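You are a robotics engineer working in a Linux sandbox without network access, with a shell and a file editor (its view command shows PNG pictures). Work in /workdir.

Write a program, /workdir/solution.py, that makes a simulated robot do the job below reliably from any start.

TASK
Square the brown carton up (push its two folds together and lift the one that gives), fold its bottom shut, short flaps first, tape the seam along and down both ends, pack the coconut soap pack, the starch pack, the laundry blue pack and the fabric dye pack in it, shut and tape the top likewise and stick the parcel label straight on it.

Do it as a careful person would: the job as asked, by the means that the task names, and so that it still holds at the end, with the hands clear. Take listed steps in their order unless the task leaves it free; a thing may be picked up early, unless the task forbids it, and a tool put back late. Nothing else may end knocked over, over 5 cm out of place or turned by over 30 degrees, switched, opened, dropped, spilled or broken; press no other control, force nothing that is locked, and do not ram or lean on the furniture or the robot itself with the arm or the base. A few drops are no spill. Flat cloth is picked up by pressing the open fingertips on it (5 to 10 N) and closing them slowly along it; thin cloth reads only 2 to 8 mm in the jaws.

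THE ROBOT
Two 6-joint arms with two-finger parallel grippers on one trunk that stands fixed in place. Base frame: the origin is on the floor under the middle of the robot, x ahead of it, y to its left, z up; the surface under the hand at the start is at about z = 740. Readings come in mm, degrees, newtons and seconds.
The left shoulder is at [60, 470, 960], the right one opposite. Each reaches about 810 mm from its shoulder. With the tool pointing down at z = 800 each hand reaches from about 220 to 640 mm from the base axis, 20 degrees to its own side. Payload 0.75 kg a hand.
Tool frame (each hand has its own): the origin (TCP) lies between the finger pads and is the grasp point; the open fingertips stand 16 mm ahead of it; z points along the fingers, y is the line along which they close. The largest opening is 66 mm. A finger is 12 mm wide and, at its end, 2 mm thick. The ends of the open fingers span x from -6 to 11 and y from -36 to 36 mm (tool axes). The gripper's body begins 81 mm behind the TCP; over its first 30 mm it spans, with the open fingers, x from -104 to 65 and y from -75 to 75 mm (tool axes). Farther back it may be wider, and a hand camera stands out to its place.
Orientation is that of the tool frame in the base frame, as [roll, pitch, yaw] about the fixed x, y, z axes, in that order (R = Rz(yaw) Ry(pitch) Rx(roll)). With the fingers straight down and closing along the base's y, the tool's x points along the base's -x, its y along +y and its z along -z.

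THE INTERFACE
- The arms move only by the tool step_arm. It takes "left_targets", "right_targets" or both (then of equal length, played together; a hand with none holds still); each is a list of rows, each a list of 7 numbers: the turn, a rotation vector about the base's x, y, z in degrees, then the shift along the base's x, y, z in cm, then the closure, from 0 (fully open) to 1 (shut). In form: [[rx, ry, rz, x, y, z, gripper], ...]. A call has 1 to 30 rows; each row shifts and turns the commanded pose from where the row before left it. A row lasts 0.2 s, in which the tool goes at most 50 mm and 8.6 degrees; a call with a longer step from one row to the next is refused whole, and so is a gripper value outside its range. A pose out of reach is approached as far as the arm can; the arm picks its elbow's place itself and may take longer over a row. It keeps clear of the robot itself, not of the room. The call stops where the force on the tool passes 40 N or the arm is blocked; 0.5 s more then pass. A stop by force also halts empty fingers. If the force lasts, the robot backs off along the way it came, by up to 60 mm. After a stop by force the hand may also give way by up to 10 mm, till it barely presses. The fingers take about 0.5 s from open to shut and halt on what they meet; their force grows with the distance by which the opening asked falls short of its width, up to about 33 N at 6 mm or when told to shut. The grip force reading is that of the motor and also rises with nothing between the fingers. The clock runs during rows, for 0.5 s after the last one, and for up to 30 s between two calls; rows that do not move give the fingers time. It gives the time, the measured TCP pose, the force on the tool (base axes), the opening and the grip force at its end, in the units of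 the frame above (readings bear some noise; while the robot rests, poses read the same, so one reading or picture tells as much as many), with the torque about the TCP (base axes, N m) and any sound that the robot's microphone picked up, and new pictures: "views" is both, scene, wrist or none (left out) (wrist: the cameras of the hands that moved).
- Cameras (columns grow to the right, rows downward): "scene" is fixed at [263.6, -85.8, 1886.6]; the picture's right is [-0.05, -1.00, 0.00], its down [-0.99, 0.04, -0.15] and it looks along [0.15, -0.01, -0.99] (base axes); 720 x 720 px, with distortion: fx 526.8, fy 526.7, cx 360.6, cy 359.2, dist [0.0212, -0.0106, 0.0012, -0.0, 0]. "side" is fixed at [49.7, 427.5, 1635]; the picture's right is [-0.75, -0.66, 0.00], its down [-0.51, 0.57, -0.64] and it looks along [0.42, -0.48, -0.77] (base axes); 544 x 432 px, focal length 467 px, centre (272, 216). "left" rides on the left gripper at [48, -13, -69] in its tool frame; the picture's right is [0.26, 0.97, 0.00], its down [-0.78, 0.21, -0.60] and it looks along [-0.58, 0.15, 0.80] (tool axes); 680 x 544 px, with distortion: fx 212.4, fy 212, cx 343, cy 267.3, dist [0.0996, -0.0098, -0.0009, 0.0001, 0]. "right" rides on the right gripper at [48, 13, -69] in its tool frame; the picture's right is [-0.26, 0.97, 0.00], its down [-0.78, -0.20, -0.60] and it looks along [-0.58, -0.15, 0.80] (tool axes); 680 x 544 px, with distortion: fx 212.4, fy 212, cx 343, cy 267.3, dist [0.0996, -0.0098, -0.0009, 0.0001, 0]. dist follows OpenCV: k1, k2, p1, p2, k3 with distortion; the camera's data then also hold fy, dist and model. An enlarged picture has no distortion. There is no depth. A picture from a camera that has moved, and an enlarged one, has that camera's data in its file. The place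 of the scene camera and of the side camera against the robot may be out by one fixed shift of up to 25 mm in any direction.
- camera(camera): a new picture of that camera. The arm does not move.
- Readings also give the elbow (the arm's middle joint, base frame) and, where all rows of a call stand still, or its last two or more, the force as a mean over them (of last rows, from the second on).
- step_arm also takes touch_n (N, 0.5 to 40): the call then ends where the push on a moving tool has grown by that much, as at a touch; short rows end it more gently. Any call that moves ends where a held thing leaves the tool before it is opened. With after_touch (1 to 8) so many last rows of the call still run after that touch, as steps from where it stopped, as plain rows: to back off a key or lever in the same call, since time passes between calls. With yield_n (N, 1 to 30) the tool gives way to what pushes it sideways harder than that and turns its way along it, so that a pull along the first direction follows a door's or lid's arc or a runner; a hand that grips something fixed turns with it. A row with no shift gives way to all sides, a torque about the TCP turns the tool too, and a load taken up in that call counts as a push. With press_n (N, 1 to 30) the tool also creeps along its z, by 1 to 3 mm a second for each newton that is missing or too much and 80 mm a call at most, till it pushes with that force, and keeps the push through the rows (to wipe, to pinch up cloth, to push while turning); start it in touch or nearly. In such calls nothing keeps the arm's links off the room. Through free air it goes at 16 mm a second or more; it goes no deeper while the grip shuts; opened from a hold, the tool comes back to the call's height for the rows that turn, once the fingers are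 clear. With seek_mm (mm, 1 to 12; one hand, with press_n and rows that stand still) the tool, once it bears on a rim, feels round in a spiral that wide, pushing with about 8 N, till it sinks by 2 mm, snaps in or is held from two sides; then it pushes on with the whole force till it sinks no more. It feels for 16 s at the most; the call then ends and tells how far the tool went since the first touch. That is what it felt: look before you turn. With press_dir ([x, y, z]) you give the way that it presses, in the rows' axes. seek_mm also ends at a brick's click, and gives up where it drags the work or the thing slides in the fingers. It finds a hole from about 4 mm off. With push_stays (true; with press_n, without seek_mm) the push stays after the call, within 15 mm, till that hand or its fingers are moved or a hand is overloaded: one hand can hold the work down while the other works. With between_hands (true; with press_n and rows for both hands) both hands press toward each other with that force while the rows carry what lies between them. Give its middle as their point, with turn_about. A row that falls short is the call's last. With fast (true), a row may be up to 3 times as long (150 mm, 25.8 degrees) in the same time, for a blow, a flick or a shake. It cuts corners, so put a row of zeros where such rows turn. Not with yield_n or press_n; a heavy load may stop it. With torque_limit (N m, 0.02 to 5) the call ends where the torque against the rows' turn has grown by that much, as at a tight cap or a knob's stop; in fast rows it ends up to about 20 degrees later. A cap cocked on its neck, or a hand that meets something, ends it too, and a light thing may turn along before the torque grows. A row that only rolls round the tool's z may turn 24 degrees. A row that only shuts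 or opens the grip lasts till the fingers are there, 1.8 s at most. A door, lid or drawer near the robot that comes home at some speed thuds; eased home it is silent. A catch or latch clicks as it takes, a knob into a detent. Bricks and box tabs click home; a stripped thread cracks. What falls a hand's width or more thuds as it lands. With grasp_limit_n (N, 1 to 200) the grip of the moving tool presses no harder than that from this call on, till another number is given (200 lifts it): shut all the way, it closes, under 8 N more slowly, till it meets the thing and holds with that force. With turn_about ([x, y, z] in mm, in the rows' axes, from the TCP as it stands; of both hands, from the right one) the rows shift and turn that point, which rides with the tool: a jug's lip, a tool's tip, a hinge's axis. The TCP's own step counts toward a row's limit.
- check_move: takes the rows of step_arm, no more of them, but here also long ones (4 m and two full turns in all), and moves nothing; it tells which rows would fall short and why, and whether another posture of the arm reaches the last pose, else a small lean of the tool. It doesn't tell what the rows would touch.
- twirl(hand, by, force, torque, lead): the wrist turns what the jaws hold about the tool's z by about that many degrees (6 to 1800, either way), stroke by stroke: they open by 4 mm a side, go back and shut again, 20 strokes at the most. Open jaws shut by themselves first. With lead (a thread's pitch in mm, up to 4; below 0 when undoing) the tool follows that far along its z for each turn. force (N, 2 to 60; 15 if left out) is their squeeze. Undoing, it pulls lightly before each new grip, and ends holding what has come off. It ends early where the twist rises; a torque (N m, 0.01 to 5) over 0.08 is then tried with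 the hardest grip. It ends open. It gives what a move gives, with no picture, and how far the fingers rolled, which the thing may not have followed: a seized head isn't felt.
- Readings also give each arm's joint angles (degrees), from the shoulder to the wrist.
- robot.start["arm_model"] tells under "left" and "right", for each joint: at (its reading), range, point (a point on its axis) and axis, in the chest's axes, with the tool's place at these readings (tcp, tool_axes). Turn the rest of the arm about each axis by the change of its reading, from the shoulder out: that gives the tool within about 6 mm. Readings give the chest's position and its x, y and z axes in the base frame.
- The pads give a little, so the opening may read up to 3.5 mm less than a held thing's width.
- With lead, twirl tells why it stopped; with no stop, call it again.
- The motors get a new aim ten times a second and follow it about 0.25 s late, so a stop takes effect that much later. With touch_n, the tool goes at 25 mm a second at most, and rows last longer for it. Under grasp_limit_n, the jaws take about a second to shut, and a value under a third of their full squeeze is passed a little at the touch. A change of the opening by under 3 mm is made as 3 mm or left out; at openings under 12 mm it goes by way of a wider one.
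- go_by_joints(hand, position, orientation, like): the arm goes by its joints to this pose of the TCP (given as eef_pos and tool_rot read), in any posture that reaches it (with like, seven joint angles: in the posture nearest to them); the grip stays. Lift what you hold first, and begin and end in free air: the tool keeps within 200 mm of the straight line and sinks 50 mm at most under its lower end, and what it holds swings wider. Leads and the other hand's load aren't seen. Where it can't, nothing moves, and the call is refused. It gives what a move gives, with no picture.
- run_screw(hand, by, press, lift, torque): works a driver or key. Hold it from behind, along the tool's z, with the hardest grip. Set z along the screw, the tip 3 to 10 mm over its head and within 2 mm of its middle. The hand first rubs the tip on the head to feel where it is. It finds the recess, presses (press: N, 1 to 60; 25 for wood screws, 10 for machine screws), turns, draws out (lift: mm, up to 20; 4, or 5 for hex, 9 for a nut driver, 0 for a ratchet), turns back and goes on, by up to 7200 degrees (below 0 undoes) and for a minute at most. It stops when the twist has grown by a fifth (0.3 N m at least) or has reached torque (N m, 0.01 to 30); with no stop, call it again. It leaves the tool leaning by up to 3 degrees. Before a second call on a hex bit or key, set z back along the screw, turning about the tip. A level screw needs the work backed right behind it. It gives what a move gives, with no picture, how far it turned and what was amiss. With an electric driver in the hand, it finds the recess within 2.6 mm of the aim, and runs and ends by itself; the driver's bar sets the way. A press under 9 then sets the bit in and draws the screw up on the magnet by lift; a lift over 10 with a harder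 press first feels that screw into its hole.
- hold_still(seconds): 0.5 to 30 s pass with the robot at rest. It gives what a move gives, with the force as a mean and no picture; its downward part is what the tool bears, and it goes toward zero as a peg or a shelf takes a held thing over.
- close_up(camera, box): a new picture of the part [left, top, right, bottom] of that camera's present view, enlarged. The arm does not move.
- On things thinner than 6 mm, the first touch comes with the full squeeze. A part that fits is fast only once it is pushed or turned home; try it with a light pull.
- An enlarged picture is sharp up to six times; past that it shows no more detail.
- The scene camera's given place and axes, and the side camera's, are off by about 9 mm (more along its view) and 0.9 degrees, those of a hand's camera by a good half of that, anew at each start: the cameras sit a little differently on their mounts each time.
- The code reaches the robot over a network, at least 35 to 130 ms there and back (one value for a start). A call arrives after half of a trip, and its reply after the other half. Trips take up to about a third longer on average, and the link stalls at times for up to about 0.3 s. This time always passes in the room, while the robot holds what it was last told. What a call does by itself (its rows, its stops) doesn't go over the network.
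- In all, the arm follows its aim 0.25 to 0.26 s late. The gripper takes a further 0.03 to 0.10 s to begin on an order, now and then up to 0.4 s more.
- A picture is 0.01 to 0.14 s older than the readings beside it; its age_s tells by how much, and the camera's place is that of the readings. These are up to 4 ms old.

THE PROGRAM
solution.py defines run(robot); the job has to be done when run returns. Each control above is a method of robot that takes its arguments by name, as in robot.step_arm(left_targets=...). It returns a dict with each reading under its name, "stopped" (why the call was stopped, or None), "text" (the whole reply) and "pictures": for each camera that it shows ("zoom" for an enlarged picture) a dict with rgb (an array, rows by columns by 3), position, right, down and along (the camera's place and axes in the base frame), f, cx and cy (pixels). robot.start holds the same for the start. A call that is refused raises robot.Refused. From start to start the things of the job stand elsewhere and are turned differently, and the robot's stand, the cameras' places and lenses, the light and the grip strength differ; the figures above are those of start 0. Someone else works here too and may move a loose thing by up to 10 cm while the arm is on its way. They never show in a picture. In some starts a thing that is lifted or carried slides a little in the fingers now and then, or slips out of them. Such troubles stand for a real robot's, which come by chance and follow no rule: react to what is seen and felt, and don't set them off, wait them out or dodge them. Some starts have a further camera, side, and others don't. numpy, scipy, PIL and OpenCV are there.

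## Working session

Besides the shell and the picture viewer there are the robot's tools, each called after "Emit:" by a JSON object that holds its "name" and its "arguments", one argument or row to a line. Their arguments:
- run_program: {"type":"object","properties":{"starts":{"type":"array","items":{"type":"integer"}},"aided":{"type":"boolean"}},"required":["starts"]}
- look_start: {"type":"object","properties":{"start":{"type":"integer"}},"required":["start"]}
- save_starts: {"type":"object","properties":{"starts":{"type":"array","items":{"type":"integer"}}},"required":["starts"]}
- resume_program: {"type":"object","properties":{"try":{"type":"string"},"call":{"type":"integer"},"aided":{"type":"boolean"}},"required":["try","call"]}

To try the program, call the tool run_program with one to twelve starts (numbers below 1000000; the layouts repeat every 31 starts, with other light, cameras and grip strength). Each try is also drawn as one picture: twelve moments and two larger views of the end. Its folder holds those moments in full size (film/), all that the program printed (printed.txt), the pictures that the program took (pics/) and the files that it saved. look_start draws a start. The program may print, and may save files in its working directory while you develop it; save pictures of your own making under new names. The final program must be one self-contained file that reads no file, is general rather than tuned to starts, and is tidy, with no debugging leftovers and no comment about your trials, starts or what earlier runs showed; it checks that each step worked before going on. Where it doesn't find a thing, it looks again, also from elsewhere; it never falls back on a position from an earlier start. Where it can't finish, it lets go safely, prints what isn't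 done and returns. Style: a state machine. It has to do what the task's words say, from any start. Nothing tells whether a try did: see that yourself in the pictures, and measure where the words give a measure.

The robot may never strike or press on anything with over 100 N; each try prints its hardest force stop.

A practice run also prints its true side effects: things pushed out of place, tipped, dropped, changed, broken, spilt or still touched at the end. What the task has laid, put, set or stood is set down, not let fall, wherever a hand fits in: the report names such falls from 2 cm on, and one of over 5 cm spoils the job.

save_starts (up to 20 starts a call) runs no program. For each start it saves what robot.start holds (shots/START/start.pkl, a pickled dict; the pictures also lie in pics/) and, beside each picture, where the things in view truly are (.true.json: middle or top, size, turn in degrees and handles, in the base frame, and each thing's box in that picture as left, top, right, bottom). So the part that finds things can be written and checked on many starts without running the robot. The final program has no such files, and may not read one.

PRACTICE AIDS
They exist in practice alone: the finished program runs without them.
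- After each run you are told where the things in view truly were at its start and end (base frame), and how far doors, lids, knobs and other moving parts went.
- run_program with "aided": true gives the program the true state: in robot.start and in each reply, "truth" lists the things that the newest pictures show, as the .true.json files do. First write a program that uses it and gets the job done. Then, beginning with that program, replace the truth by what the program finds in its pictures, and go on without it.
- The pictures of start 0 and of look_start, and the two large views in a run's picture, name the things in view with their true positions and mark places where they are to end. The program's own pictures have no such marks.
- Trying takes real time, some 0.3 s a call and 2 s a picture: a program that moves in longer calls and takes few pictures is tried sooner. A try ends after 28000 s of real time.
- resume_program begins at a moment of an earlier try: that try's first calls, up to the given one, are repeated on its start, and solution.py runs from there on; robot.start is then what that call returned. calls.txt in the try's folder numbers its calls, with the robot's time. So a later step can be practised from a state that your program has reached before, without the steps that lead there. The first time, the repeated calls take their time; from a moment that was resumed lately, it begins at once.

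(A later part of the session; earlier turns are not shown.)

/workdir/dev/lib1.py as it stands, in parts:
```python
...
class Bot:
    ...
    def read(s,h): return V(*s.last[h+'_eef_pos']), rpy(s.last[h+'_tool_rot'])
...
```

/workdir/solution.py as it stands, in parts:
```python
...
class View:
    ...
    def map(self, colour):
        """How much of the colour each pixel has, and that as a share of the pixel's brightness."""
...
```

Emit:
{"name": "run_program", "arguments": {
  "starts": [119,117,104,105,110,121],
  "aided": true
}}

```text
start 119: the program ran to its end; ended at 439 s after 214 calls; force stops 0; side effects: none; picture: runs/081_start119/film.png
truly, at the start (base frame, mm): brown carton middle [446.0, -10.0, 742.0], turned -90.0 degrees; coconut soap pack middle [422.0, 349.0, 762.0], turned -62.0 degrees; brown carton inside top [401.0, -10.0, 818.0], turned -90.0 degrees; starch pack middle [344.0, 308.0, 761.0], turned -62.0 degrees; laundry blue pack middle [481.0, 236.0, 759.0], turned -62.0 degrees; fabric dye pack middle [404.0, 195.0, 758.0], turned -62.0 degrees; parcel label middle [401.0, -515.0, 815.0], turned -98.0 degrees; brown carton back bottom flap middle [357.0, -160.0, 751.0], turned to 0.0 degrees (shut 90.0, open 0.0); brown carton back wall middle [446.0, -160.0, 751.0], turned to 178.0 degrees (shut 90.0, open 0.0); goods tray middle [413.0, 272.0, 745.0], turned -152.0 degrees; brown carton front bottom flap middle [357.0, -10.0, 742.0], turned to 0.0 degrees (shut 90.0, open 0.0); brown carton left bottom flap middle [361.0, 25.0, 748.0], turned to 0.0 degrees (shut 90.0, open 0.0); brown carton left wall middle [446.0, 25.0, 748.0], turned to 2.0 degrees (shut 90.0, open 0.0); brown carton back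 top flap middle [535.0, -160.0, 751.0], turned to 0.0 degrees (shut 90.0, open 0.0); blue tape gun middle [438.0, -345.0, 769.0], turned 8.0 degrees; brown carton front top flap middle [535.0, -10.0, 742.0], turned to 0.0 degrees (shut 90.0, open 0.0)
truly, at the end (base frame, mm): brown carton middle [339.0, -108.0, 866.0], turned -31.0 degrees; coconut soap pack middle [422.0, 349.0, 762.0], turned -62.0 degrees; brown carton inside top [379.0, -43.0, 911.0], turned -31.0 degrees; starch pack middle [344.0, 308.0, 761.0], turned -62.0 degrees; laundry blue pack middle [481.0, 236.0, 759.0], turned -62.0 degrees; fabric dye pack middle [404.0, 195.0, 758.0], turned -62.0 degrees; parcel label middle [401.0, -515.0, 815.0], turned -98.0 degrees; blue tape gun middle [391.0, -396.0, 769.0], turned 5.0 degrees; label feeder middle [427.0, -518.0, 777.0], turned -98.0 degrees; brown carton back bottom flap middle [397.0, -8.0, 917.0], turned to 90.8 degrees (shut 90.0, open 0.0); brown carton left bottom flap middle [315.0, -3.0, 907.0], turned to 99.6 degrees (shut 90.0, open 0.0); brown carton back wall middle [417.0, 25.0, 866.0], turned to 89.0 degrees (shut 90.0, open 0.0); brown carton front bottom flap middle [359.0, -76.0, 917.0], turned to 90.7 degrees (shut 90.0, open 0.0); brown carton left wall middle [283.0, 16.0, 866.0], turned to 91.0 degrees (shut 90.0, open 0.0); brown carton right bottom flap middle [441.0, -81.0, 908.0], turned to 98.5 degrees (shut 90.0, open 0.0); goods tray middle [413.0, 272.0, 745.0], turned -152.0 degrees
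truly, parts that move: brown carton back bottom flap turns from 90 (shut) to 0 (open) degrees: 0 at the start, -7.8 to 90.8 on the way, 90.8 at the end; brown carton back wall turns from 90 (shut) to 0 (open) degrees: 178 at the start, 45 to 178 on the way, 89 at the end; brown carton front bottom flap turns from 90 (shut) to 0 (open) degrees: 0 at the start, -1.5 to 90.8 on the way, 90.7 at the end; brown carton left bottom flap turns from 90 (shut) to 0 (open) degrees: 0 at the start, 0 to 163.1 on the way, 99.6 at the end; brown carton left wall turns from 90 (shut) to 0 (open) degrees: 2 at the start, 2 to 135 on the way, 91 at the end; brown carton back top flap turns from 90 (shut) to 0 (open) degrees: 0 at the start, -1.1 to 1.4 on the way, 1.4 at the end; brown carton front top flap turns from 90 (shut) to 0 (open) degrees: 0 at the start, 0 to 4 on the way, 0.8 at the end; brown carton left top flap turns from 90 (shut) to 0 (open) degrees: 0 at the start, 0 to 0 on the way, -0 at the end

start 117: the program ran to its end; ended at 422 s after 203 calls; force stops 0; side effects: none; picture: runs/081_start117/film.png
truly, at the start (base frame, mm): brown carton middle [390.0, -56.0, 742.0], turned -103.0 degrees; coconut soap pack middle [550.0, 316.0, 762.0], turned -35.0 degrees; brown carton inside top [346.0, -47.0, 818.0], turned -103.0 degrees; starch pack middle [499.0, 244.0, 761.0], turned -35.0 degrees; laundry blue pack middle [655.0, 242.0, 759.0], turned -35.0 degrees; fabric dye pack middle [604.0, 170.0, 758.0], turned -35.0 degrees; parcel label middle [398.0, -620.0, 815.0], turned -67.0 degrees; orange t-shirt middle [404.0, 584.0, 776.0], its own corners (two of the hem, then the upper outer ends) [[325.0, 580.0, 745.0], [397.0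, 588.0, 745.0], [453.0, 486.0, 745.0], [349.0, 661.0, 745.0]], the middle of its top edge [488.0, 561.0, 749.0], 20% lying open; white wash basket middle [401.0, 575.0, 780.0], turned -90.0 degrees; brown carton back wall middle [357.0, -203.0, 751.0], turned to 178.0 degrees (shut 90.0, open 0.0); brown carton back bottom flap middle [270.0, -183.0, 751.0], turned to 0.0 degrees (shut 90.0, open 0.0); brown carton front bottom flap middle [303.0, -37.0, 742.0], turned to 0.0 degrees (shut 90.0, open 0.0); brown carton left wall middle [397.0, -22.0, 748.0], turned to 2.0 degrees (shut 90.0, open 0.0); brown carton left bottom flap middle [314.0, -3.0, 748.0], turned to 0.0 degrees (shut 90.0, open 0.0); brown carton back top flap middle [444.0, -222.0, 751.0], turned to 0.0 degrees (shut 90.0, open 0.0); brown carton front top flap middle [476.0, -76.0, 742.0], turned to 0.0 degrees (shut 90.0, open 0.0)
truly, at the end (base frame, mm): brown carton middle [338.0, -100.0, 866.0], turned -33.0 degrees; coconut soap pack middle [550.0, 316.0, 762.0], turned -35.0 degrees; brown carton inside top [379.0, -36.0, 911.0], turned -33.0 degrees; starch pack middle [499.0, 244.0, 761.0], turned -35.0 degrees; laundry blue pack middle [655.0, 242.0, 759.0], turned -35.0 degrees; fabric dye pack middle [604.0, 170.0, 758.0], turned -35.0 degrees; parcel label middle [398.0, -620.0, 815.0], turned -67.0 degrees; blue tape gun middle [457.0, -392.0, 769.0], turned 4.0 degrees; brown carton back bottom flap middle [398.0, -2.0, 917.0], turned to 90.9 degrees (shut 90.0, open 0.0); brown carton left bottom flap middle [316.0, 6.0, 906.0], turned to 101.5 degrees (shut 90.0, open 0.0); label feeder middle [422.0, -610.0, 777.0], turned -67.0 degrees; brown carton back wall middle [419.0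, 30.0, 866.0], turned to 89.2 degrees (shut 90.0, open 0.0); brown carton front bottom flap middle [358.0, -68.0, 917.0], turned to 90.9 degrees (shut 90.0, open 0.0); brown carton left wall middle [284.0, 26.0, 866.0], turned to 90.8 degrees (shut 90.0, open 0.0); brown carton right bottom flap middle [441.0, -76.0, 905.0], turned to 101.8 degrees (shut 90.0, open 0.0); brown carton right wall middle [472.0, -96.0, 866.0], turned to 90.8 degrees (shut 90.0, open 0.0)
truly, parts that move: brown carton back wall turns from 90 (shut) to 0 (open) degrees: 178 at the start, 45 to 178 on the way, 89.2 at the end; brown carton back bottom flap turns from 90 (shut) to 0 (open) degrees: 0 at the start, -8.1 to 90.9 on the way, 90.9 at the end; brown carton front bottom flap turns from 90 (shut) to 0 (open) degrees: 0 at the start, -1.6 to 91 on the way, 90.9 at the end; brown carton left wall turns from 90 (shut) to 0 (open) degrees: 2 at the start, 2 to 135 on the way, 90.8 at the end; brown carton left bottom flap turns from 90 (shut) to 0 (open) degrees: 0 at the start, 0 to 163.9 on the way, 101.5 at the end; brown carton back top flap turns from 90 (shut) to 0 (open) degrees: 0 at the start, -2.1 to 1.4 on the way, 1.1 at the end; brown carton front top flap turns from 90 (shut) to 0 (open) degrees: 0 at the start, 0 to 2.4 on the way, 0.8 at the end; brown carton left top flap turns from 90 (shut) to 0 (open) degrees: 0 at the start, 0 to 0 on the way, -0 at the end

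start 104: the program ran to its end; ended at 411 s after 201 calls; force stops 0; side effects: none; picture: runs/081_start104/film.png
truly, at the start (base frame, mm): brown carton middle [497.0, 38.0, 742.0], turned -121.0 degrees; coconut soap pack middle [541.0, 350.0, 762.0], turned 38.0 degrees; brown carton inside top [459.0, 61.0, 818.0], turned -121.0 degrees; starch pack middle [596.0, 281.0, 761.0], turned 38.0 degrees; laundry blue pack middle [642.0, 429.0, 759.0], turned 38.0 degrees; fabric dye pack middle [696.0, 361.0, 758.0], turned 38.0 degrees; parcel label middle [420.0, -494.0, 815.0], turned -68.0 degrees; brown carton back bottom flap middle [343.0, -44.0, 751.0], turned to 0.0 degrees (shut 90.0, open 0.0); brown carton back wall middle [419.0, -90.0, 751.0], turned to 178.0 degrees (shut 90.0, open 0.0); brown carton front bottom flap middle [421.0, 84.0, 742.0], turned to 0.0 degrees (shut 90.0, open 0.0); brown carton back top flap middle [495.0, -136.0, 751.0], turned to 0.0 degrees (shut 90.0, open 0.0); brown carton left bottom flap middle [442.0, 112.0, 748.0], turned to 0.0 degrees (shut 90.0, open 0.0); brown carton left wall middle [515.0, 68.0, 748.0], turned to 2.0 degrees (shut 90.0, open 0.0); brown carton front top flap middle [573.0, -8.0, 742.0], turned to 0.0 degrees (shut 90.0, open 0.0); brown carton left top flap middle [588.0, 24.0, 748.0], turned to 0.0 degrees (shut 90.0, open 0.0); blue tape gun middle [505.0, -292.0, 769.0], turned 14.0 degrees
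truly, at the end (base frame, mm): brown carton middle [341.0, -101.0, 866.0], turned -32.0 degrees; coconut soap pack middle [541.0, 350.0, 762.0], turned 38.0 degrees; brown carton inside top [381.0, -36.0, 911.0], turned -32.0 degrees; starch pack middle [596.0, 281.0, 761.0], turned 38.0 degrees; laundry blue pack middle [642.0, 429.0, 759.0], turned 38.0 degrees; fabric dye pack middle [696.0, 361.0, 758.0], turned 38.0 degrees; parcel label middle [420.0, -494.0, 815.0], turned -68.0 degrees; label feeder middle [445.0, -485.0, 777.0], turned -68.0 degrees; brown carton back bottom flap middle [399.0, -1.0, 917.0], turned to 90.8 degrees (shut 90.0, open 0.0); brown carton left bottom flap middle [317.0, 5.0, 906.0], turned to 100.7 degrees (shut 90.0, open 0.0); brown carton back wall middle [419.0, 31.0, 866.0], turned to 88.8 degrees (shut 90.0, open 0.0); blue tape gun middle [512.0, -292.0, 769.0], turned 11.0 degrees; brown carton front bottom flap middle [361.0, -69.0, 917.0], turned to 90.7 degrees (shut 90.0, open 0.0); brown carton left wall middle [285.0, 24.0, 866.0], turned to 91.2 degrees (shut 90.0, open 0.0); brown carton right bottom flap middle [442.0, -75.0, 908.0], turned to 98.6 degrees (shut 90.0, open 0.0); brown carton right wall middle [475.0, -94.0, 866.0], turned to 91.2 degrees (shut 90.0, open 0.0)
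truly, parts that move: brown carton back bottom flap turns from 90 (shut) to 0 (open) degrees: 0 at the start, -7.5 to 90.8 on the way, 90.8 at the end; brown carton back wall turns from 90 (shut) to 0 (open) degrees: 178 at the start, 45 to 178 on the way, 88.8 at the end; brown carton front bottom flap turns from 90 (shut) to 0 (open) degrees: 0 at the start, -1.9 to 90.8 on the way, 90.7 at the end; brown carton back top flap turns from 90 (shut) to 0 (open) degrees: 0 at the start, -1.7 to 1.3 on the way, 1.2 at the end; brown carton left bottom flap turns from 90 (shut) to 0 (open) degrees: 0 at the start, 0 to 164.3 on the way, 100.7 at the end; brown carton left wall turns from 90 (shut) to 0 (open) degrees: 2 at the start, 2 to 135 on the way, 91.2 at the end; brown carton front top flap turns from 90 (shut) to 0 (open) degrees: 0 at the start, 0 to 1.1 on the way, 1 at the end; brown carton left top flap turns from 90 (shut) to 0 (open) degrees: 0 at the start, 0 to 0 on the way, -0 at the end

start 105: the program ran to its end; ended at 418 s after 205 calls; force stops 0; side effects: none; picture: runs/081_start105/film.png
truly, at the start (base frame, mm): brown carton middle [427.0, -72.0, 742.0], turned -73.0 degrees; coconut soap pack middle [553.0, 184.0, 762.0], turned 144.0 degrees; brown carton inside top [384.0, -85.0, 818.0], turned -73.0 degrees; starch pack middle [604.0, 255.0, 761.0], turned 144.0 degrees; laundry blue pack middle [449.0, 259.0, 759.0], turned 144.0 degrees; fabric dye pack middle [500.0, 330.0, 758.0], turned 144.0 degrees; parcel label middle [459.0, -578.0, 815.0], turned -97.0 degrees; brown carton back bottom flap middle [385.0, -241.0, 751.0], turned to 0.0 degrees (shut 90.0, open 0.0); brown carton back wall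 middle [470.0, -216.0, 751.0], turned to 178.0 degrees (shut 90.0, open 0.0); brown carton front bottom flap middle [342.0, -98.0, 742.0], turned to 0.0 degrees (shut 90.0, open 0.0); brown carton left bottom flap middle [336.0, -63.0, 748.0], turned to 0.0 degrees (shut 90.0, open 0.0); brown carton left wall middle [417.0, -39.0, 748.0], turned to 2.0 degrees (shut 90.0, open 0.0); brown carton back top flap middle [555.0, -190.0, 751.0], turned to 0.0 degrees (shut 90.0, open 0.0); brown carton front top flap middle [512.0, -47.0, 742.0], turned to 0.0 degrees (shut 90.0, open 0.0); brown carton left top flap middle [498.0, -14.0, 748.0], turned to 0.0 degrees (shut 90.0, open 0.0); blue tape gun middle [432.0, -405.0, 769.0], turned 4.0 degrees
truly, at the end (base frame, mm): brown carton middle [338.0, -100.0, 866.0], turned -32.0 degrees; coconut soap pack middle [553.0, 184.0, 762.0], turned 144.0 degrees; brown carton inside top [378.0, -35.0, 911.0], turned -32.0 degrees; starch pack middle [604.0, 255.0, 761.0], turned 144.0 degrees; laundry blue pack middle [449.0, 259.0, 759.0], turned 144.0 degrees; fabric dye pack middle [500.0, 330.0, 758.0], turned 144.0 degrees; parcel label middle [459.0, -578.0, 815.0], turned -97.0 degrees; blue tape gun middle [442.0, -405.0, 769.0], turned 2.0 degrees; brown carton back bottom flap middle [395.0, 0.0, 917.0], turned to 90.6 degrees (shut 90.0, open 0.0); brown carton left bottom flap middle [314.0, 6.0, 907.0], turned to 99.4 degrees (shut 90.0, open 0.0); label feeder middle [485.0, -581.0, 777.0], turned -97.0 degrees; brown carton back wall middle [415.0, 33.0, 866.0], turned to 88.3 degrees (shut 90.0, open 0.0); brown carton front bottom flap middle [358.0, -68.0, 917.0], turned to 90.7 degrees (shut 90.0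, open 0.0); brown carton left wall middle [281.0, 25.0, 866.0], turned to 91.7 degrees (shut 90.0, open 0.0); brown carton right bottom flap middle [439.0, -74.0, 906.0], turned to 100.2 degrees (shut 90.0, open 0.0); brown carton right wall middle [471.0, -93.0, 866.0], turned to 91.7 degrees (shut 90.0, open 0.0)
truly, parts that move: brown carton back bottom flap turns from 90 (shut) to 0 (open) degrees: 0 at the start, -7 to 90.6 on the way, 90.6 at the end; brown carton back wall turns from 90 (shut) to 0 (open) degrees: 178 at the start, 45 to 178 on the way, 88.3 at the end; brown carton front bottom flap turns from 90 (shut) to 0 (open) degrees: 0 at the start, -1.5 to 90.7 on the way, 90.7 at the end; brown carton left bottom flap turns from 90 (shut) to 0 (open) degrees: 0 at the start, 0 to 163 on the way, 99.4 at the end; brown carton left wall turns from 90 (shut) to 0 (open) degrees: 2 at the start, 2 to 135 on the way, 91.7 at the end; brown carton back top flap turns from 90 (shut) to 0 (open) degrees: 0 at the start, -1.2 to 1.7 on the way, 0.6 at the end; brown carton front top flap turns from 90 (shut) to 0 (open) degrees: 0 at the start, 0 to 3.3 on the way, 1 at the end; brown carton left top flap turns from 90 (shut) to 0 (open) degrees: 0 at the start, 0 to 0 on the way, -0 at the end

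start 110: the program ran to its end; ended at 442 s after 215 calls; force stops 0; side effects: none; picture: runs/081_start110/film.png
truly, at the start (base frame, mm): brown carton middle [414.0, -11.0, 742.0], turned -83.0 degrees; coconut soap pack middle [464.0, 207.0, 762.0], turned 127.0 degrees; brown carton inside top [370.0, -16.0, 818.0], turned -83.0 degrees; starch pack middle [534.0, 259.0, 761.0], turned 127.0 degrees; laundry blue pack middle [387.0, 309.0, 759.0], turned 127.0 degrees; fabric dye pack middle [458.0, 362.0, 758.0], turned 127.0 degrees; parcel label middle [448.0, -511.0, 815.0], turned -88.0 degrees; brown carton back bottom flap middle [343.0, -170.0, 751.0], turned to 0.0 degrees (shut 90.0, open 0.0); brown carton back wall middle [431.0, -160.0, 751.0], turned to 178.0 degrees (shut 90.0, open 0.0); brown carton front bottom flap middle [326.0, -21.0, 742.0], turned to 0.0 degrees (shut 90.0, open 0.0); brown carton left bottom flap middle [326.0, 14.0, 748.0], turned to 0.0 degrees (shut 90.0, open 0.0); brown carton left wall middle [410.0, 24.0, 748.0], turned to 2.0 degrees (shut 90.0, open 0.0); brown carton back top flap middle [520.0, -149.0, 751.0], turned to 0.0 degrees (shut 90.0, open 0.0); brown carton front top flap middle [502.0, 0.0, 742.0], turned to 0.0 degrees (shut 90.0, open 0.0); brown carton left top flap middle [494.0, 34.0, 748.0], turned to 0.0 degrees (shut 90.0, open 0.0); goods tray middle [461.0, 284.0, 745.0], turned 37.0 degrees
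truly, at the end (base frame, mm): brown carton middle [348.0, -99.0, 866.0], turned -32.0 degrees; coconut soap pack middle [464.0, 207.0, 762.0], turned 127.0 degrees; brown carton inside top [388.0, -34.0, 911.0], turned -32.0 degrees; starch pack middle [534.0, 259.0, 761.0], turned 127.0 degrees; laundry blue pack middle [387.0, 309.0, 759.0], turned 127.0 degrees; fabric dye pack middle [458.0, 362.0, 758.0], turned 127.0 degrees; parcel label middle [448.0, -511.0, 815.0], turned -88.0 degrees; blue tape gun middle [359.0, -356.0, 769.0], turned -7.0 degrees; label feeder middle [474.0, -510.0, 777.0], turned -88.0 degrees; brown carton left bottom flap middle [324.0, 7.0, 911.0], turned to 93.3 degrees (shut 90.0, open 0.0); brown carton back bottom flap middle [405.0, 1.0, 917.0], turned to 90.4 degrees (shut 90.0, open 0.0); brown carton back wall middle [425.0, 34.0, 866.0], turned to 88.4 degrees (shut 90.0, open 0.0); brown carton left wall middle [291.0, 26.0, 866.0], turned to 91.6 degrees (shut 90.0, open 0.0); brown carton front bottom flap middle [368.0, -67.0, 917.0], turned to 90.6 degrees (shut 90.0, open 0.0); brown carton right bottom flap middle [449.0, -72.0, 908.0], turned to 97.9 degrees (shut 90.0, open 0.0); brown carton right wall middle [482.0, -91.0, 866.0], turned to 91.6 degrees (shut 90.0, open 0.0)
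truly, parts that move: brown carton back bottom flap turns from 90 (shut) to 0 (open) degrees: 0 at the start, -7.5 to 90.5 on the way, 90.4 at the end; brown carton back wall turns from 90 (shut) to 0 (open) degrees: 178 at the start, 45 to 178 on the way, 88.4 at the end; brown carton front bottom flap turns from 90 (shut) to 0 (open) degrees: 0 at the start, -1.5 to 90.7 on the way, 90.6 at the end; brown carton left bottom flap turns from 90 (shut) to 0 (open) degrees: 0 at the start, 0 to 147.6 on the way, 93.3 at the end; brown carton left wall turns from 90 (shut) to 0 (open) degrees: 2 at the start, 2 to 135 on the way, 91.6 at the end; brown carton back top flap turns from 90 (shut) to 0 (open) degrees: 0 at the start, -1 to 1.7 on the way, 1.7 at the end; brown carton front top flap turns from 90 (shut) to 0 (open) degrees: 0 at the start, 0 to 0.8 on the way, 0.7 at the end; brown carton left top flap turns from 90 (shut) to 0 (open) degrees: 0 at the start, 0 to 0 on the way, -0 at the end

start 121: the program ran to its end; ended at 412 s after 202 calls; force stops 0; side effects: none; picture: runs/081_start121/film.png
truly, at the start (base frame, mm): brown carton middle [436.0, 77.0, 742.0], turned -101.0 degrees; coconut soap pack middle [565.0, 369.0, 762.0], turned -178.0 degrees; brown carton inside top [393.0, 86.0, 818.0], turned -101.0 degrees; starch pack middle [562.0, 457.0, 761.0], turned -178.0 degrees; laundry blue pack middle [438.0, 363.0, 759.0], turned -178.0 degrees; fabric dye pack middle [434.0, 451.0, 758.0], turned -178.0 degrees; parcel label middle [406.0, -469.0, 815.0], turned -73.0 degrees; brown carton back bottom flap middle [320.0, -52.0, 751.0], turned to 0.0 degrees (shut 90.0, open 0.0); brown carton back wall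 middle [407.0, -70.0, 751.0], turned to 178.0 degrees (shut 90.0, open 0.0); goods tray middle [500.0, 410.0, 745.0], turned 92.0 degrees; brown carton front bottom flap middle [349.0, 95.0, 742.0], turned to 0.0 degrees (shut 90.0, open 0.0); brown carton back top flap middle [494.0, -87.0, 751.0], turned to 0.0 degrees (shut 90.0, open 0.0); brown carton left bottom flap middle [360.0, 128.0, 748.0], turned to 0.0 degrees (shut 90.0, open 0.0); brown carton left wall middle [443.0, 112.0, 748.0], turned to 2.0 degrees (shut 90.0, open 0.0); brown carton front top flap middle [523.0, 60.0, 742.0], turned to 0.0 degrees (shut 90.0, open 0.0); brown carton left top flap middle [526.0, 95.0, 748.0], turned to 0.0 degrees (shut 90.0, open 0.0)
truly, at the end (base frame, mm): brown carton middle [335.0, -104.0, 866.0], turned -31.0 degrees; coconut soap pack middle [565.0, 369.0, 762.0], turned -178.0 degrees; brown carton inside top [375.0, -38.0, 911.0], turned -31.0 degrees; starch pack middle [562.0, 457.0, 761.0], turned -178.0 degrees; laundry blue pack middle [438.0, 363.0, 759.0], turned -178.0 degrees; fabric dye pack middle [434.0, 451.0, 758.0], turned -178.0 degrees; parcel label middle [406.0, -469.0, 815.0], turned -73.0 degrees; label feeder middle [431.0, -462.0, 777.0], turned -73.0 degrees; brown carton back bottom flap middle [391.0, -3.0, 917.0], turned to 90.5 degrees (shut 90.0, open 0.0); brown carton left bottom flap middle [311.0, 2.0, 910.0], turned to 95.1 degrees (shut 90.0, open 0.0); brown carton back wall middle [411.0, 29.0, 866.0], turned to 88.5 degrees (shut 90.0, open 0.0); brown carton front bottom flap middle [355.0, -71.0, 917.0], turned to 90.5 degrees (shut 90.0, open 0.0); brown carton left wall middle [278.0, 21.0, 866.0], turned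 to 91.5 degrees (shut 90.0, open 0.0); blue tape gun middle [501.0, -274.0, 769.0], turned 12.0 degrees; brown carton right bottom flap middle [435.0, -77.0, 909.0], turned to 95.8 degrees (shut 90.0, open 0.0); brown carton right wall middle [468.0, -96.0, 866.0], turned to 91.5 degrees (shut 90.0, open 0.0)
truly, parts that move: brown carton back bottom flap turns from 90 (shut) to 0 (open) degrees: 0 at the start, -7.4 to 90.6 on the way, 90.5 at the end; brown carton back wall turns from 90 (shut) to 0 (open) degrees: 178 at the start, 45 to 178 on the way, 88.5 at the end; brown carton front bottom flap turns from 90 (shut) to 0 (open) degrees: 0 at the start, -1.5 to 90.6 on the way, 90.5 at the end; brown carton back top flap turns from 90 (shut) to 0 (open) degrees: 0 at the start, -0.1 to 1.9 on the way, 1.9 at the end; brown carton left bottom flap turns from 90 (shut) to 0 (open) degrees: 0 at the start, 0 to 154.9 on the way, 95.1 at the end; brown carton left wall turns from 90 (shut) to 0 (open) degrees: 2 at the start, 2 to 135 on the way, 91.5 at the end; brown carton front top flap turns from 90 (shut) to 0 (open) degrees: 0 at the start, 0 to 4.3 on the way, 0.4 at the end; brown carton left top flap turns from 90 (shut) to 0 (open) degrees: 0 at the start, 0 to 0 on the way, -0 at the end
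```

```bash
cd /workdir && cat src_079/*.py > solution.py; for s in 119 117 104 105 110 121; do echo "-- $s $(grep -c TROUBLE runs/081_start$s/log.txt)"; grep -A9 "== fetch_gun" runs/081_start$s/log.txt | grep "^#.* r p\|1.00 ->\|inhand" | cut -c1-90 | head -6 | paste - - ; grep -A4 "== lay_gun_down" runs/081_start$s/log.txt | grep "^#.* r p\|inhand" | cut -c1-80 | paste - - -; done
```

```text
-- 119 0
#152 r p[355 -412 748] e[0 -1 1] F[3 1 5] g50	#154 grip r 1.00 -> 22.8 F9.5 1.6s
#155 r p[400 -400 853] e[2 -3 1] F[-12 -2 -5] g22	#156 grip r 1.00 -> 21.8 F32.3 0.9s
#157 r p[433 -400 952] e[0 -2 0] F[0 1 -12] g22	
 inhand#194 [-30.4 0. -37.7] 37.8 side 0.0 true [-29.6 -1.9 -40.2] 36.8 side 1.0	#196 r p[401 -400 855] e[3 -3 3] F[1 -1 6] g22	#197 r p[357 -413 747] e[2 -3 2] F[0 2 23] g22
-- 117 0
#141 r p[421 -413 749] e[-2 0 2] F[2 1 4] g50	#145 grip r 1.00 -> 22.5 F10.2 1.6s
#146 r p[469 -399 854] e[3 3 2] F[-12 -1 -3] g22	#147 grip r 1.00 -> 21.8 F31.3 1.0s
#148 r p[504 -399 955] e[3 3 3] F[-15 -1 -7] g22	
 inhand#184 [-31.9 0. -40.9] 40.3 side 0.0 true [-34.5 -1.1 -36.2] 39.2 side 2.1	#186 r p[469 -400 858] e[1 2 7] F[1 0 5] g22	#187 r p[423 -412 748] e[-2 2 2] F[4 1 5] g22
-- 104 0
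#139 r p[478 -317 746] e[0 0 -1] F[4 2 4] g50	#141 grip r 1.00 -> 22.6 F9.9 1.5s
#142 r p[521 -303 851] e[1 -1 0] F[-16 -6 -5] g22	#143 grip r 1.00 -> 21.8 F32.9 1.0s
#144 r p[555 -304 952] e[1 -2 0] F[-22 -7 -9] g22	
 inhand#181 [-30.3 0. -41.3] 37.6 side 0.0 true [-32.3 2.7 -39.9] 36.5 side 1.1	#183 r p[522 -301 856] e[2 1 4] F[8 2 0] g22	#184 r p[478 -316 746] e[-1 2 1] F[4 2 3] g22
-- 105 0
#139 r p[397 -427 747] e[-2 -1 0] F[1 0 6] g50	#143 grip r 1.00 -> 22.3 F12.4 1.6s
#144 r p[442 -418 853] e[0 1 2] F[-11 -2 -2] g22	#145 grip r 1.00 -> 21.8 F29.6 0.9s
#146 r p[476 -416 954] e[-1 2 2] F[-13 -1 -7] g22	
 inhand#186 [-23.6 0. -43.9] 46.4 side 0.0 true [-24.7 -2. -41.3] 45.5 side 2.7	#188 r p[449 -419 858] e[4 -1 6] F[1 -1 6] g22	#189 r p[403 -424 746] e[2 1 2] F[0 0 15] g22
-- 110 0
#153 r p[316 -363 747] e[-1 2 0] F[2 2 2] g49	#156 grip r 1.00 -> 21.9 F10.0 1.8s
#157 r p[361 -372 854] e[1 -2 2] F[-10 -2 -3] g22	#158 grip r 1.00 -> 21.8 F32.3 1.0s
#159 r p[395 -373 953] e[0 -2 1] F[0 2 -13] g22	
 inhand#197 [-30.4 0. -40.3] 39.6 side 0.0 true [-33. -3.3 -35.3] 38.8 side 1.3	#199 r p[361 -374 855] e[0 -2 3] F[1 -1 6] g22	#200 r p[317 -369 746] e[-1 -3 1] F[2 1 7] g22
-- 121 0
#139 r p[474 -295 747] e[1 0 0] F[-1 0 5] g49	#141 grip r 1.00 -> 22.1 F10.2 1.8s
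#142 r p[516 -282 855] e[1 0 3] F[-16 -7 -3] g22	#143 grip r 1.00 -> 21.9 F31.9 1.0s
#144 r p[551 -284 956] e[1 -1 4] F[-23 -8 -10] g22	
 inhand#184 [-27.5 0. -44.9] 43.9 side 0.0 true [-25.5 -0.6 -47.9] 42.9 side 2.1	#186 r p[519 -282 861] e[4 1 9] F[3 0 0] g22	#187 r p[477 -295 746] e[3 0 1] F[4 1 14] g22
```

```bash
cd /workdir && cat src/*.py > solution.py && cp -r src src_082 && python3 -m py_compile solution.py && grep -n -i "truth\|open(\|pickle\|imwrite\|\.save(\|debug\|trial\|earlier\| starts\|TODO" solution.py; python3 - <<'EOF'
import ast,re
s=open('/workdir/solution.py').read(); t=ast.parse(s)
names=set()
for n in ast.walk(t):
    if isinstance(n,(ast.FunctionDef,ast.ClassDef)): names.add(n.name)
for n in t.body:
    if isinstance(n,ast.Assign):
        for x in ast.walk(n.targets[0]):
            if isinstance(x,ast.Name): names.add(x.id)
print('used once:',[n for n in names if len(re.findall(r'\b'+n+r'\b',s))<2])
print('longest line',max(map(len,s.splitlines())))
EOF
diff src_079/d_job.py src/d_job.py
```

```text
1364:        def trial(option):
1369:        slant = body.choose((20, 24, 28, 32, 36), trial)
used once: ['run']
longest line 138
12a13
> GUN_SEAT = 12.0                                         # how far the handle's middle lies above the TCP in a full grip
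548,553c549,558
<         """The waypoints that raise the handle of the gun lying at G, with its nose on the table, and then lift it."""
<         def plan(twist):
<             H = Place(*G.at(*GUN_GRIP)[:2], G.heading + twist)
<             ways = []
<             for droop, lean in zip(np.linspace(0, GUN_ANGLE, 5), np.linspace(GUN_LEAN, 0, 5)):
<                 R = leaning(-H.n, (-H.u, lean))
---
>         """The waypoints that raise the handle of the gun lying at G, with its nose on the table, and then lift it.
> 
>         Where the wrist is near its limit, the hand takes the handle askew, and turns as much again on the way up.
>         """
>         def plan(option):
>             askew, upright = option
>             nose, ways = Place(*G.at(*GUN_GRIP)[:2], G.heading + askew).moved(GUN_NOSE), []
>             for k in np.linspace(0, 1, 5):
>                 H = nose.moved(turned=askew * k)
>                 R = leaning(-H.n, (-H.u, (GUN_LEAN - upright) * (1 - k)))
555c560
<                 ways.append(Way(H.at(GUN_NOSE) + turn(H.n * droop) @ handle + R @ FINGERTIPS, R))
---
>                 ways.append(Way(H.centre + turn(H.n * GUN_ANGLE * k) @ handle + R @ FINGERTIPS, R))
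558c563,564
<         return plan(self.body.choose(sorted(range(-16, 17), key=abs), plan, 1.5))["right"]
---
>         options = sorted(product(np.arange(-10, 10.5, 0.5), range(4)), key=lambda option: abs(option[0]) + 1.5 * option[1])
>         return plan(self.body.choose(options, plan, 1.5))["right"]
740a747
>         """Lowers the gun nose first; where it has sunk in the jaws, the hand stops that much higher."""
741a749
>         sunk = np.clip(GUN_SEAT - arm.point @ self.gun_axes[:, 2], 0, 14) if self.measure_gun() else 2
747c755
<         body.move({"right": [*raised[-2::-1], Way(flat.p - Z * 2, flat.R)]}, 10)
---
>         body.move({"right": [*raised[-2::-1], Way(flat.p + Z * (sunk - 2), flat.R)]}, 10)
769c777
<         if seen.shape[1::2].min() < 75 or self.eyes.bare_seam(seen.place, top) or min(self.tape_on_ends([top - 34], *HANDS)) < 0.08:
---
>         if seen.shape[1::2].min() < 66 or self.eyes.bare_seam(seen.place, top) or min(self.tape_on_ends([top - 34], *HANDS)) < 0.08:
```

```bash
cd /workdir && sed -i 's/def trial(option)/def plan(option)/; s/(20, 24, 28, 32, 36), trial)/(20, 24, 28, 32, 36), plan)/' src/d_job.py && cp src/d_job.py src_082/ && cat src/*.py > solution.py && python3 -m py_compile solution.py && grep -c trial solution.py
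```

```text
0
```

Emit:
{"name": "run_program", "arguments": {
  "starts": [124,125,126,127,128,129,130,131,132,133,134,135]
}}

```text
start 124: the program ran to its end; ended at 958 s after 494 calls; force stops 0; side effects: none; picture: runs/082_start124/film.png
truly, at the start (base frame, mm): brown carton middle [407.0, -59.0, 742.0], turned -99.0 degrees; coconut soap pack middle [347.0, 238.0, 762.0], turned 37.0 degrees; brown carton inside top [363.0, -52.0, 818.0], turned -99.0 degrees; starch pack middle [400.0, 168.0, 761.0], turned 37.0 degrees; laundry blue pack middle [449.0, 315.0, 759.0], turned 37.0 degrees; fabric dye pack middle [502.0, 245.0, 758.0], turned 37.0 degrees; parcel label middle [483.0, -575.0, 815.0], turned -115.0 degrees; brown carton back wall middle [384.0, -207.0, 751.0], turned to 178.0 degrees (shut 90.0, open 0.0); brown carton back bottom flap middle [296.0, -194.0, 751.0], turned to 0.0 degrees (shut 90.0, open 0.0); brown carton back top flap middle [472.0, -221.0, 751.0], turned to 0.0 degrees (shut 90.0, open 0.0); brown carton front bottom flap middle [319.0, -46.0, 742.0], turned to 0.0 degrees (shut 90.0, open 0.0); brown carton left wall middle [412.0, -24.0, 748.0], turned to 2.0 degrees (shut 90.0, open 0.0); brown carton front top flap middle [495.0, -73.0, 742.0], turned to 0.0 degrees (shut 90.0, open 0.0); brown carton left bottom flap middle [328.0, -12.0, 748.0], turned to 0.0 degrees (shut 90.0, open 0.0); brown carton left top flap middle [496.0, -37.0, 748.0], turned to 0.0 degrees (shut 90.0, open 0.0); goods tray middle [424.0, 241.0, 745.0], turned -53.0 degrees
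truly, at the end (base frame, mm): brown carton middle [336.0, -96.0, 792.0], turned 154.0 degrees; coconut soap pack middle [401.0, -84.0, 765.0], turned 160.0 degrees; brown carton inside top [369.0, -27.0, 748.0], turned 154.0 degrees; starch pack middle [424.0, -15.0, 764.0], turned 160.0 degrees; laundry blue pack middle [310.0, -32.0, 762.0], turned -26.0 degrees; fabric dye pack middle [341.0, 25.0, 761.0], turned -25.0 degrees; parcel label middle [377.0, -1.0, 845.0], turned -115.0 degrees; blue tape gun middle [476.0, -411.0, 769.0], turned -4.0 degrees; label feeder middle [507.0, -586.0, 777.0], turned -115.0 degrees; goods tray middle [424.0, 241.0, 745.0], turned -53.0 degrees; brown carton back top flap middle [387.0, 8.0, 843.0], turned to 90.3 degrees (shut 90.0, open 0.0); brown carton front top flap middle [352.0, -61.0, 843.0], turned to 90.3 degrees (shut 90.0, open 0.0); brown carton right top flap middle [303.0, 5.0, 839.0], turned to 90.1 degrees (shut 90.0, open 0.0); brown carton back wall middle [403.0, 42.0, 792.0], turned to 89.6 degrees (shut 90.0, open 0.0); brown carton left top flap middle [436.0, -58.0, 839.0], turned to 90.0 degrees (shut 90.0, open 0.0); brown carton right wall middle [269.0, 22.0, 792.0], turned to 90.4 degrees (shut 90.0, open 0.0)
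truly, parts that move: brown carton back wall turns from 90 (shut) to 0 (open) degrees: 178 at the start, 45 to 178 on the way, 89.6 at the end; brown carton back bottom flap turns from 90 (shut) to 0 (open) degrees: 0 at the start, -7.8 to 90.6 on the way, 90 at the end; brown carton back top flap turns from 90 (shut) to 0 (open) degrees: 0 at the start, -78.5 to 90.7 on the way, 90.3 at the end; brown carton front bottom flap turns from 90 (shut) to 0 (open) degrees: 0 at the start, -1.5 to 90.9 on the way, 90 at the end; brown carton left wall turns from 90 (shut) to 0 (open) degrees: 2 at the start, 2 to 135 on the way, 90.4 at the end; brown carton front top flap turns from 90 (shut) to 0 (open) degrees: 0 at the start, -65.2 to 90.7 on the way, 90.3 at the end; brown carton left bottom flap turns from 90 (shut) to 0 (open) degrees: 0 at the start, 0 to 154.7 on the way, 89.7 at the end; brown carton left top flap turns from 90 (shut) to 0 (open) degrees: 0 at the start, 0 to 136.7 on the way, 90 at the end
fetch_pack: stopped in row 5 (left hand): the held thing left the tool; the commanded pose is now the measured one.
The parcel is packed, taped and labelled.

start 125: the program ran to its end; ended at 957 s after 496 calls; force stops 0; side effects: none; picture: runs/082_start125/film.png
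truly, at the start (base frame, mm): brown carton middle [471.0, -69.0, 742.0], turned -98.0 degrees; coconut soap pack middle [592.0, 258.0, 762.0], turned -145.0 degrees; brown carton inside top [427.0, -63.0, 818.0], turned -98.0 degrees; starch pack middle [541.0, 330.0, 761.0], turned -145.0 degrees; laundry blue pack middle [487.0, 184.0, 759.0], turned -145.0 degrees; fabric dye pack middle [436.0, 256.0, 758.0], turned -145.0 degrees; parcel label middle [486.0, -620.0, 815.0], turned -89.0 degrees; brown carton back bottom flap middle [362.0, -205.0, 751.0], turned to 0.0 degrees (shut 90.0, open 0.0); brown carton back wall middle [449.0, -217.0, 751.0], turned to 178.0 degrees (shut 90.0, open 0.0); brown carton front bottom flap middle [383.0, -56.0, 742.0], turned to 0.0 degrees (shut 90.0, open 0.0); goods tray middle [514.0, 257.0, 745.0], turned 125.0 degrees; brown carton left bottom flap middle [392.0, -22.0, 748.0], turned to 0.0 degrees (shut 90.0, open 0.0); brown carton back top flap middle [537.0, -230.0, 751.0], turned to 0.0 degrees (shut 90.0, open 0.0); brown carton left wall middle [476.0, -34.0, 748.0], turned to 2.0 degrees (shut 90.0, open 0.0); brown carton front top flap middle [559.0, -82.0, 742.0], turned to 0.0 degrees (shut 90.0, open 0.0); brown carton left top flap middle [560.0, -46.0, 748.0], turned to 0.0 degrees (shut 90.0, open 0.0)
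truly, at the end (base frame, mm): brown carton middle [328.0, -82.0, 792.0], turned 153.0 degrees; coconut soap pack middle [392.0, -73.0, 765.0], turned 155.0 degrees; brown carton inside top [362.0, -14.0, 748.0], turned 153.0 degrees; starch pack middle [426.0, -7.0, 764.0], turned 154.0 degrees; laundry blue pack middle [307.0, -21.0, 762.0], turned 153.0 degrees; fabric dye pack middle [336.0, 37.0, 761.0], turned 153.0 degrees; parcel label middle [374.0, 17.0, 845.0], turned -115.0 degrees; blue tape gun middle [486.0, -407.0, 769.0], turned 13.0 degrees; brown carton front top flap middle [345.0, -48.0, 843.0], turned to 90.4 degrees (shut 90.0, open 0.0); brown carton back top flap middle [380.0, 21.0, 843.0], turned to 90.4 degrees (shut 90.0, open 0.0); label feeder middle [512.0, -619.0, 777.0], turned -89.0 degrees; brown carton right top flap middle [297.0, 19.0, 838.0], turned to 92.1 degrees (shut 90.0, open 0.0); brown carton left top flap middle [428.0, -47.0, 838.0], turned to 91.9 degrees (shut 90.0, open 0.0); brown carton back wall middle [397.0, 55.0, 792.0], turned to 89.9 degrees (shut 90.0, open 0.0); goods tray middle [514.0, 257.0, 745.0], turned 125.0 degrees; brown carton left wall middle [462.0, -64.0, 792.0], turned to 90.1 degrees (shut 90.0, open 0.0)
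truly, parts that move: brown carton back bottom flap turns from 90 (shut) to 0 (open) degrees: 0 at the start, -7.2 to 91.1 on the way, 90 at the end; brown carton back wall turns from 90 (shut) to 0 (open) degrees: 178 at the start, 45 to 178 on the way, 89.9 at the end; brown carton front bottom flap turns from 90 (shut) to 0 (open) degrees: 0 at the start, -1.5 to 91 on the way, 90 at the end; brown carton left bottom flap turns from 90 (shut) to 0 (open) degrees: 0 at the start, 0 to 164.1 on the way, 89.7 at the end; brown carton back top flap turns from 90 (shut) to 0 (open) degrees: 0 at the start, -78.8 to 90.9 on the way, 90.4 at the end; brown carton left wall turns from 90 (shut) to 0 (open) degrees: 2 at the start, 2 to 135 on the way, 90.1 at the end; brown carton front top flap turns from 90 (shut) to 0 (open) degrees: 0 at the start, -67.1 to 90.9 on the way, 90.4 at the end; brown carton left top flap turns from 90 (shut) to 0 (open) degrees: 0 at the start, 0 to 136.7 on the way, 91.9 at the end
The parcel is packed, taped and labelled.

start 126: the program ran to its end; ended at 953 s after 499 calls; force stops 0; side effects: none; picture: runs/082_start126/film.png
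truly, at the start (base frame, mm): brown carton middle [475.0, 10.0, 742.0], turned -94.0 degrees; coconut soap pack middle [490.0, 284.0, 762.0], turned 84.0 degrees; brown carton inside top [430.0, 14.0, 818.0], turned -94.0 degrees; starch pack middle [577.0, 275.0, 761.0], turned 84.0 degrees; laundry blue pack middle [503.0, 411.0, 759.0], turned 84.0 degrees; fabric dye pack middle [591.0, 402.0, 758.0], turned 84.0 degrees; parcel label middle [526.0, -507.0, 815.0], turned -119.0 degrees; brown carton back bottom flap middle [375.0, -133.0, 751.0], turned to 0.0 degrees (shut 90.0, open 0.0); brown carton back wall middle [464.0, -139.0, 751.0], turned to 178.0 degrees (shut 90.0, open 0.0); brown carton front bottom flap middle [386.0, 17.0, 742.0], turned to 0.0 degrees (shut 90.0, open 0.0); brown carton left bottom flap middle [393.0, 52.0, 748.0], turned to 0.0 degrees (shut 90.0, open 0.0); brown carton left wall middle [477.0, 46.0, 748.0], turned to 2.0 degrees (shut 90.0, open 0.0); goods tray middle [540.0, 343.0, 745.0], turned -6.0 degrees; brown carton back top flap middle [553.0, -145.0, 751.0], turned to 0.0 degrees (shut 90.0, open 0.0); brown carton front top flap middle [563.0, 4.0, 742.0], turned to 0.0 degrees (shut 90.0, open 0.0); brown carton left top flap middle [562.0, 39.0, 748.0], turned to 0.0 degrees (shut 90.0, open 0.0)
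truly, at the end (base frame, mm): brown carton middle [334.0, -89.0, 792.0], turned 155.0 degrees; coconut soap pack middle [400.0, -77.0, 765.0], turned -22.0 degrees; brown carton inside top [366.0, -19.0, 748.0], turned 155.0 degrees; starch pack middle [426.0, -12.0, 764.0], turned 157.0 degrees; laundry blue pack middle [314.0, -27.0, 762.0], turned -25.0 degrees; fabric dye pack middle [339.0, 30.0, 761.0], turned -26.0 degrees; parcel label middle [375.0, 9.0, 845.0], turned -115.0 degrees; blue tape gun middle [495.0, -322.0, 769.0], turned -12.0 degrees; label feeder middle [549.0, -519.0, 777.0], turned -119.0 degrees; brown carton front top flap middle [350.0, -54.0, 843.0], turned to 90.3 degrees (shut 90.0, open 0.0); brown carton back top flap middle [384.0, 15.0, 843.0], turned to 90.3 degrees (shut 90.0, open 0.0); brown carton left top flap middle [434.0, -50.0, 839.0], turned to 90.0 degrees (shut 90.0, open 0.0); brown carton right top flap middle [300.0, 11.0, 839.0], turned to 90.0 degrees (shut 90.0, open 0.0); brown carton back wall middle [400.0, 50.0, 792.0], turned to 89.4 degrees (shut 90.0, open 0.0); goods tray middle [540.0, 343.0, 745.0], turned -6.0 degrees; brown carton left wall middle [468.0, -67.0, 792.0], turned to 90.6 degrees (shut 90.0, open 0.0)
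truly, parts that move: brown carton back bottom flap turns from 90 (shut) to 0 (open) degrees: 0 at the start, -7.5 to 90.7 on the way, 90 at the end; brown carton back wall turns from 90 (shut) to 0 (open) degrees: 178 at the start, 45 to 178 on the way, 89.4 at the end; brown carton front bottom flap turns from 90 (shut) to 0 (open) degrees: 0 at the start, -1.5 to 90.8 on the way, 90 at the end; brown carton left bottom flap turns from 90 (shut) to 0 (open) degrees: 0 at the start, 0 to 153.6 on the way, 89.7 at the end; brown carton left wall turns from 90 (shut) to 0 (open) degrees: 2 at the start, 2 to 135 on the way, 90.6 at the end; brown carton back top flap turns from 90 (shut) to 0 (open) degrees: 0 at the start, -74.8 to 90.6 on the way, 90.3 at the end; brown carton front top flap turns from 90 (shut) to 0 (open) degrees: 0 at the start, -65.9 to 90.7 on the way, 90.3 at the end; brown carton left top flap turns from 90 (shut) to 0 (open) degrees: 0 at the start, 0 to 136.8 on the way, 90 at the end
fetch_pack: the fabric dye pack is not in the fingers.
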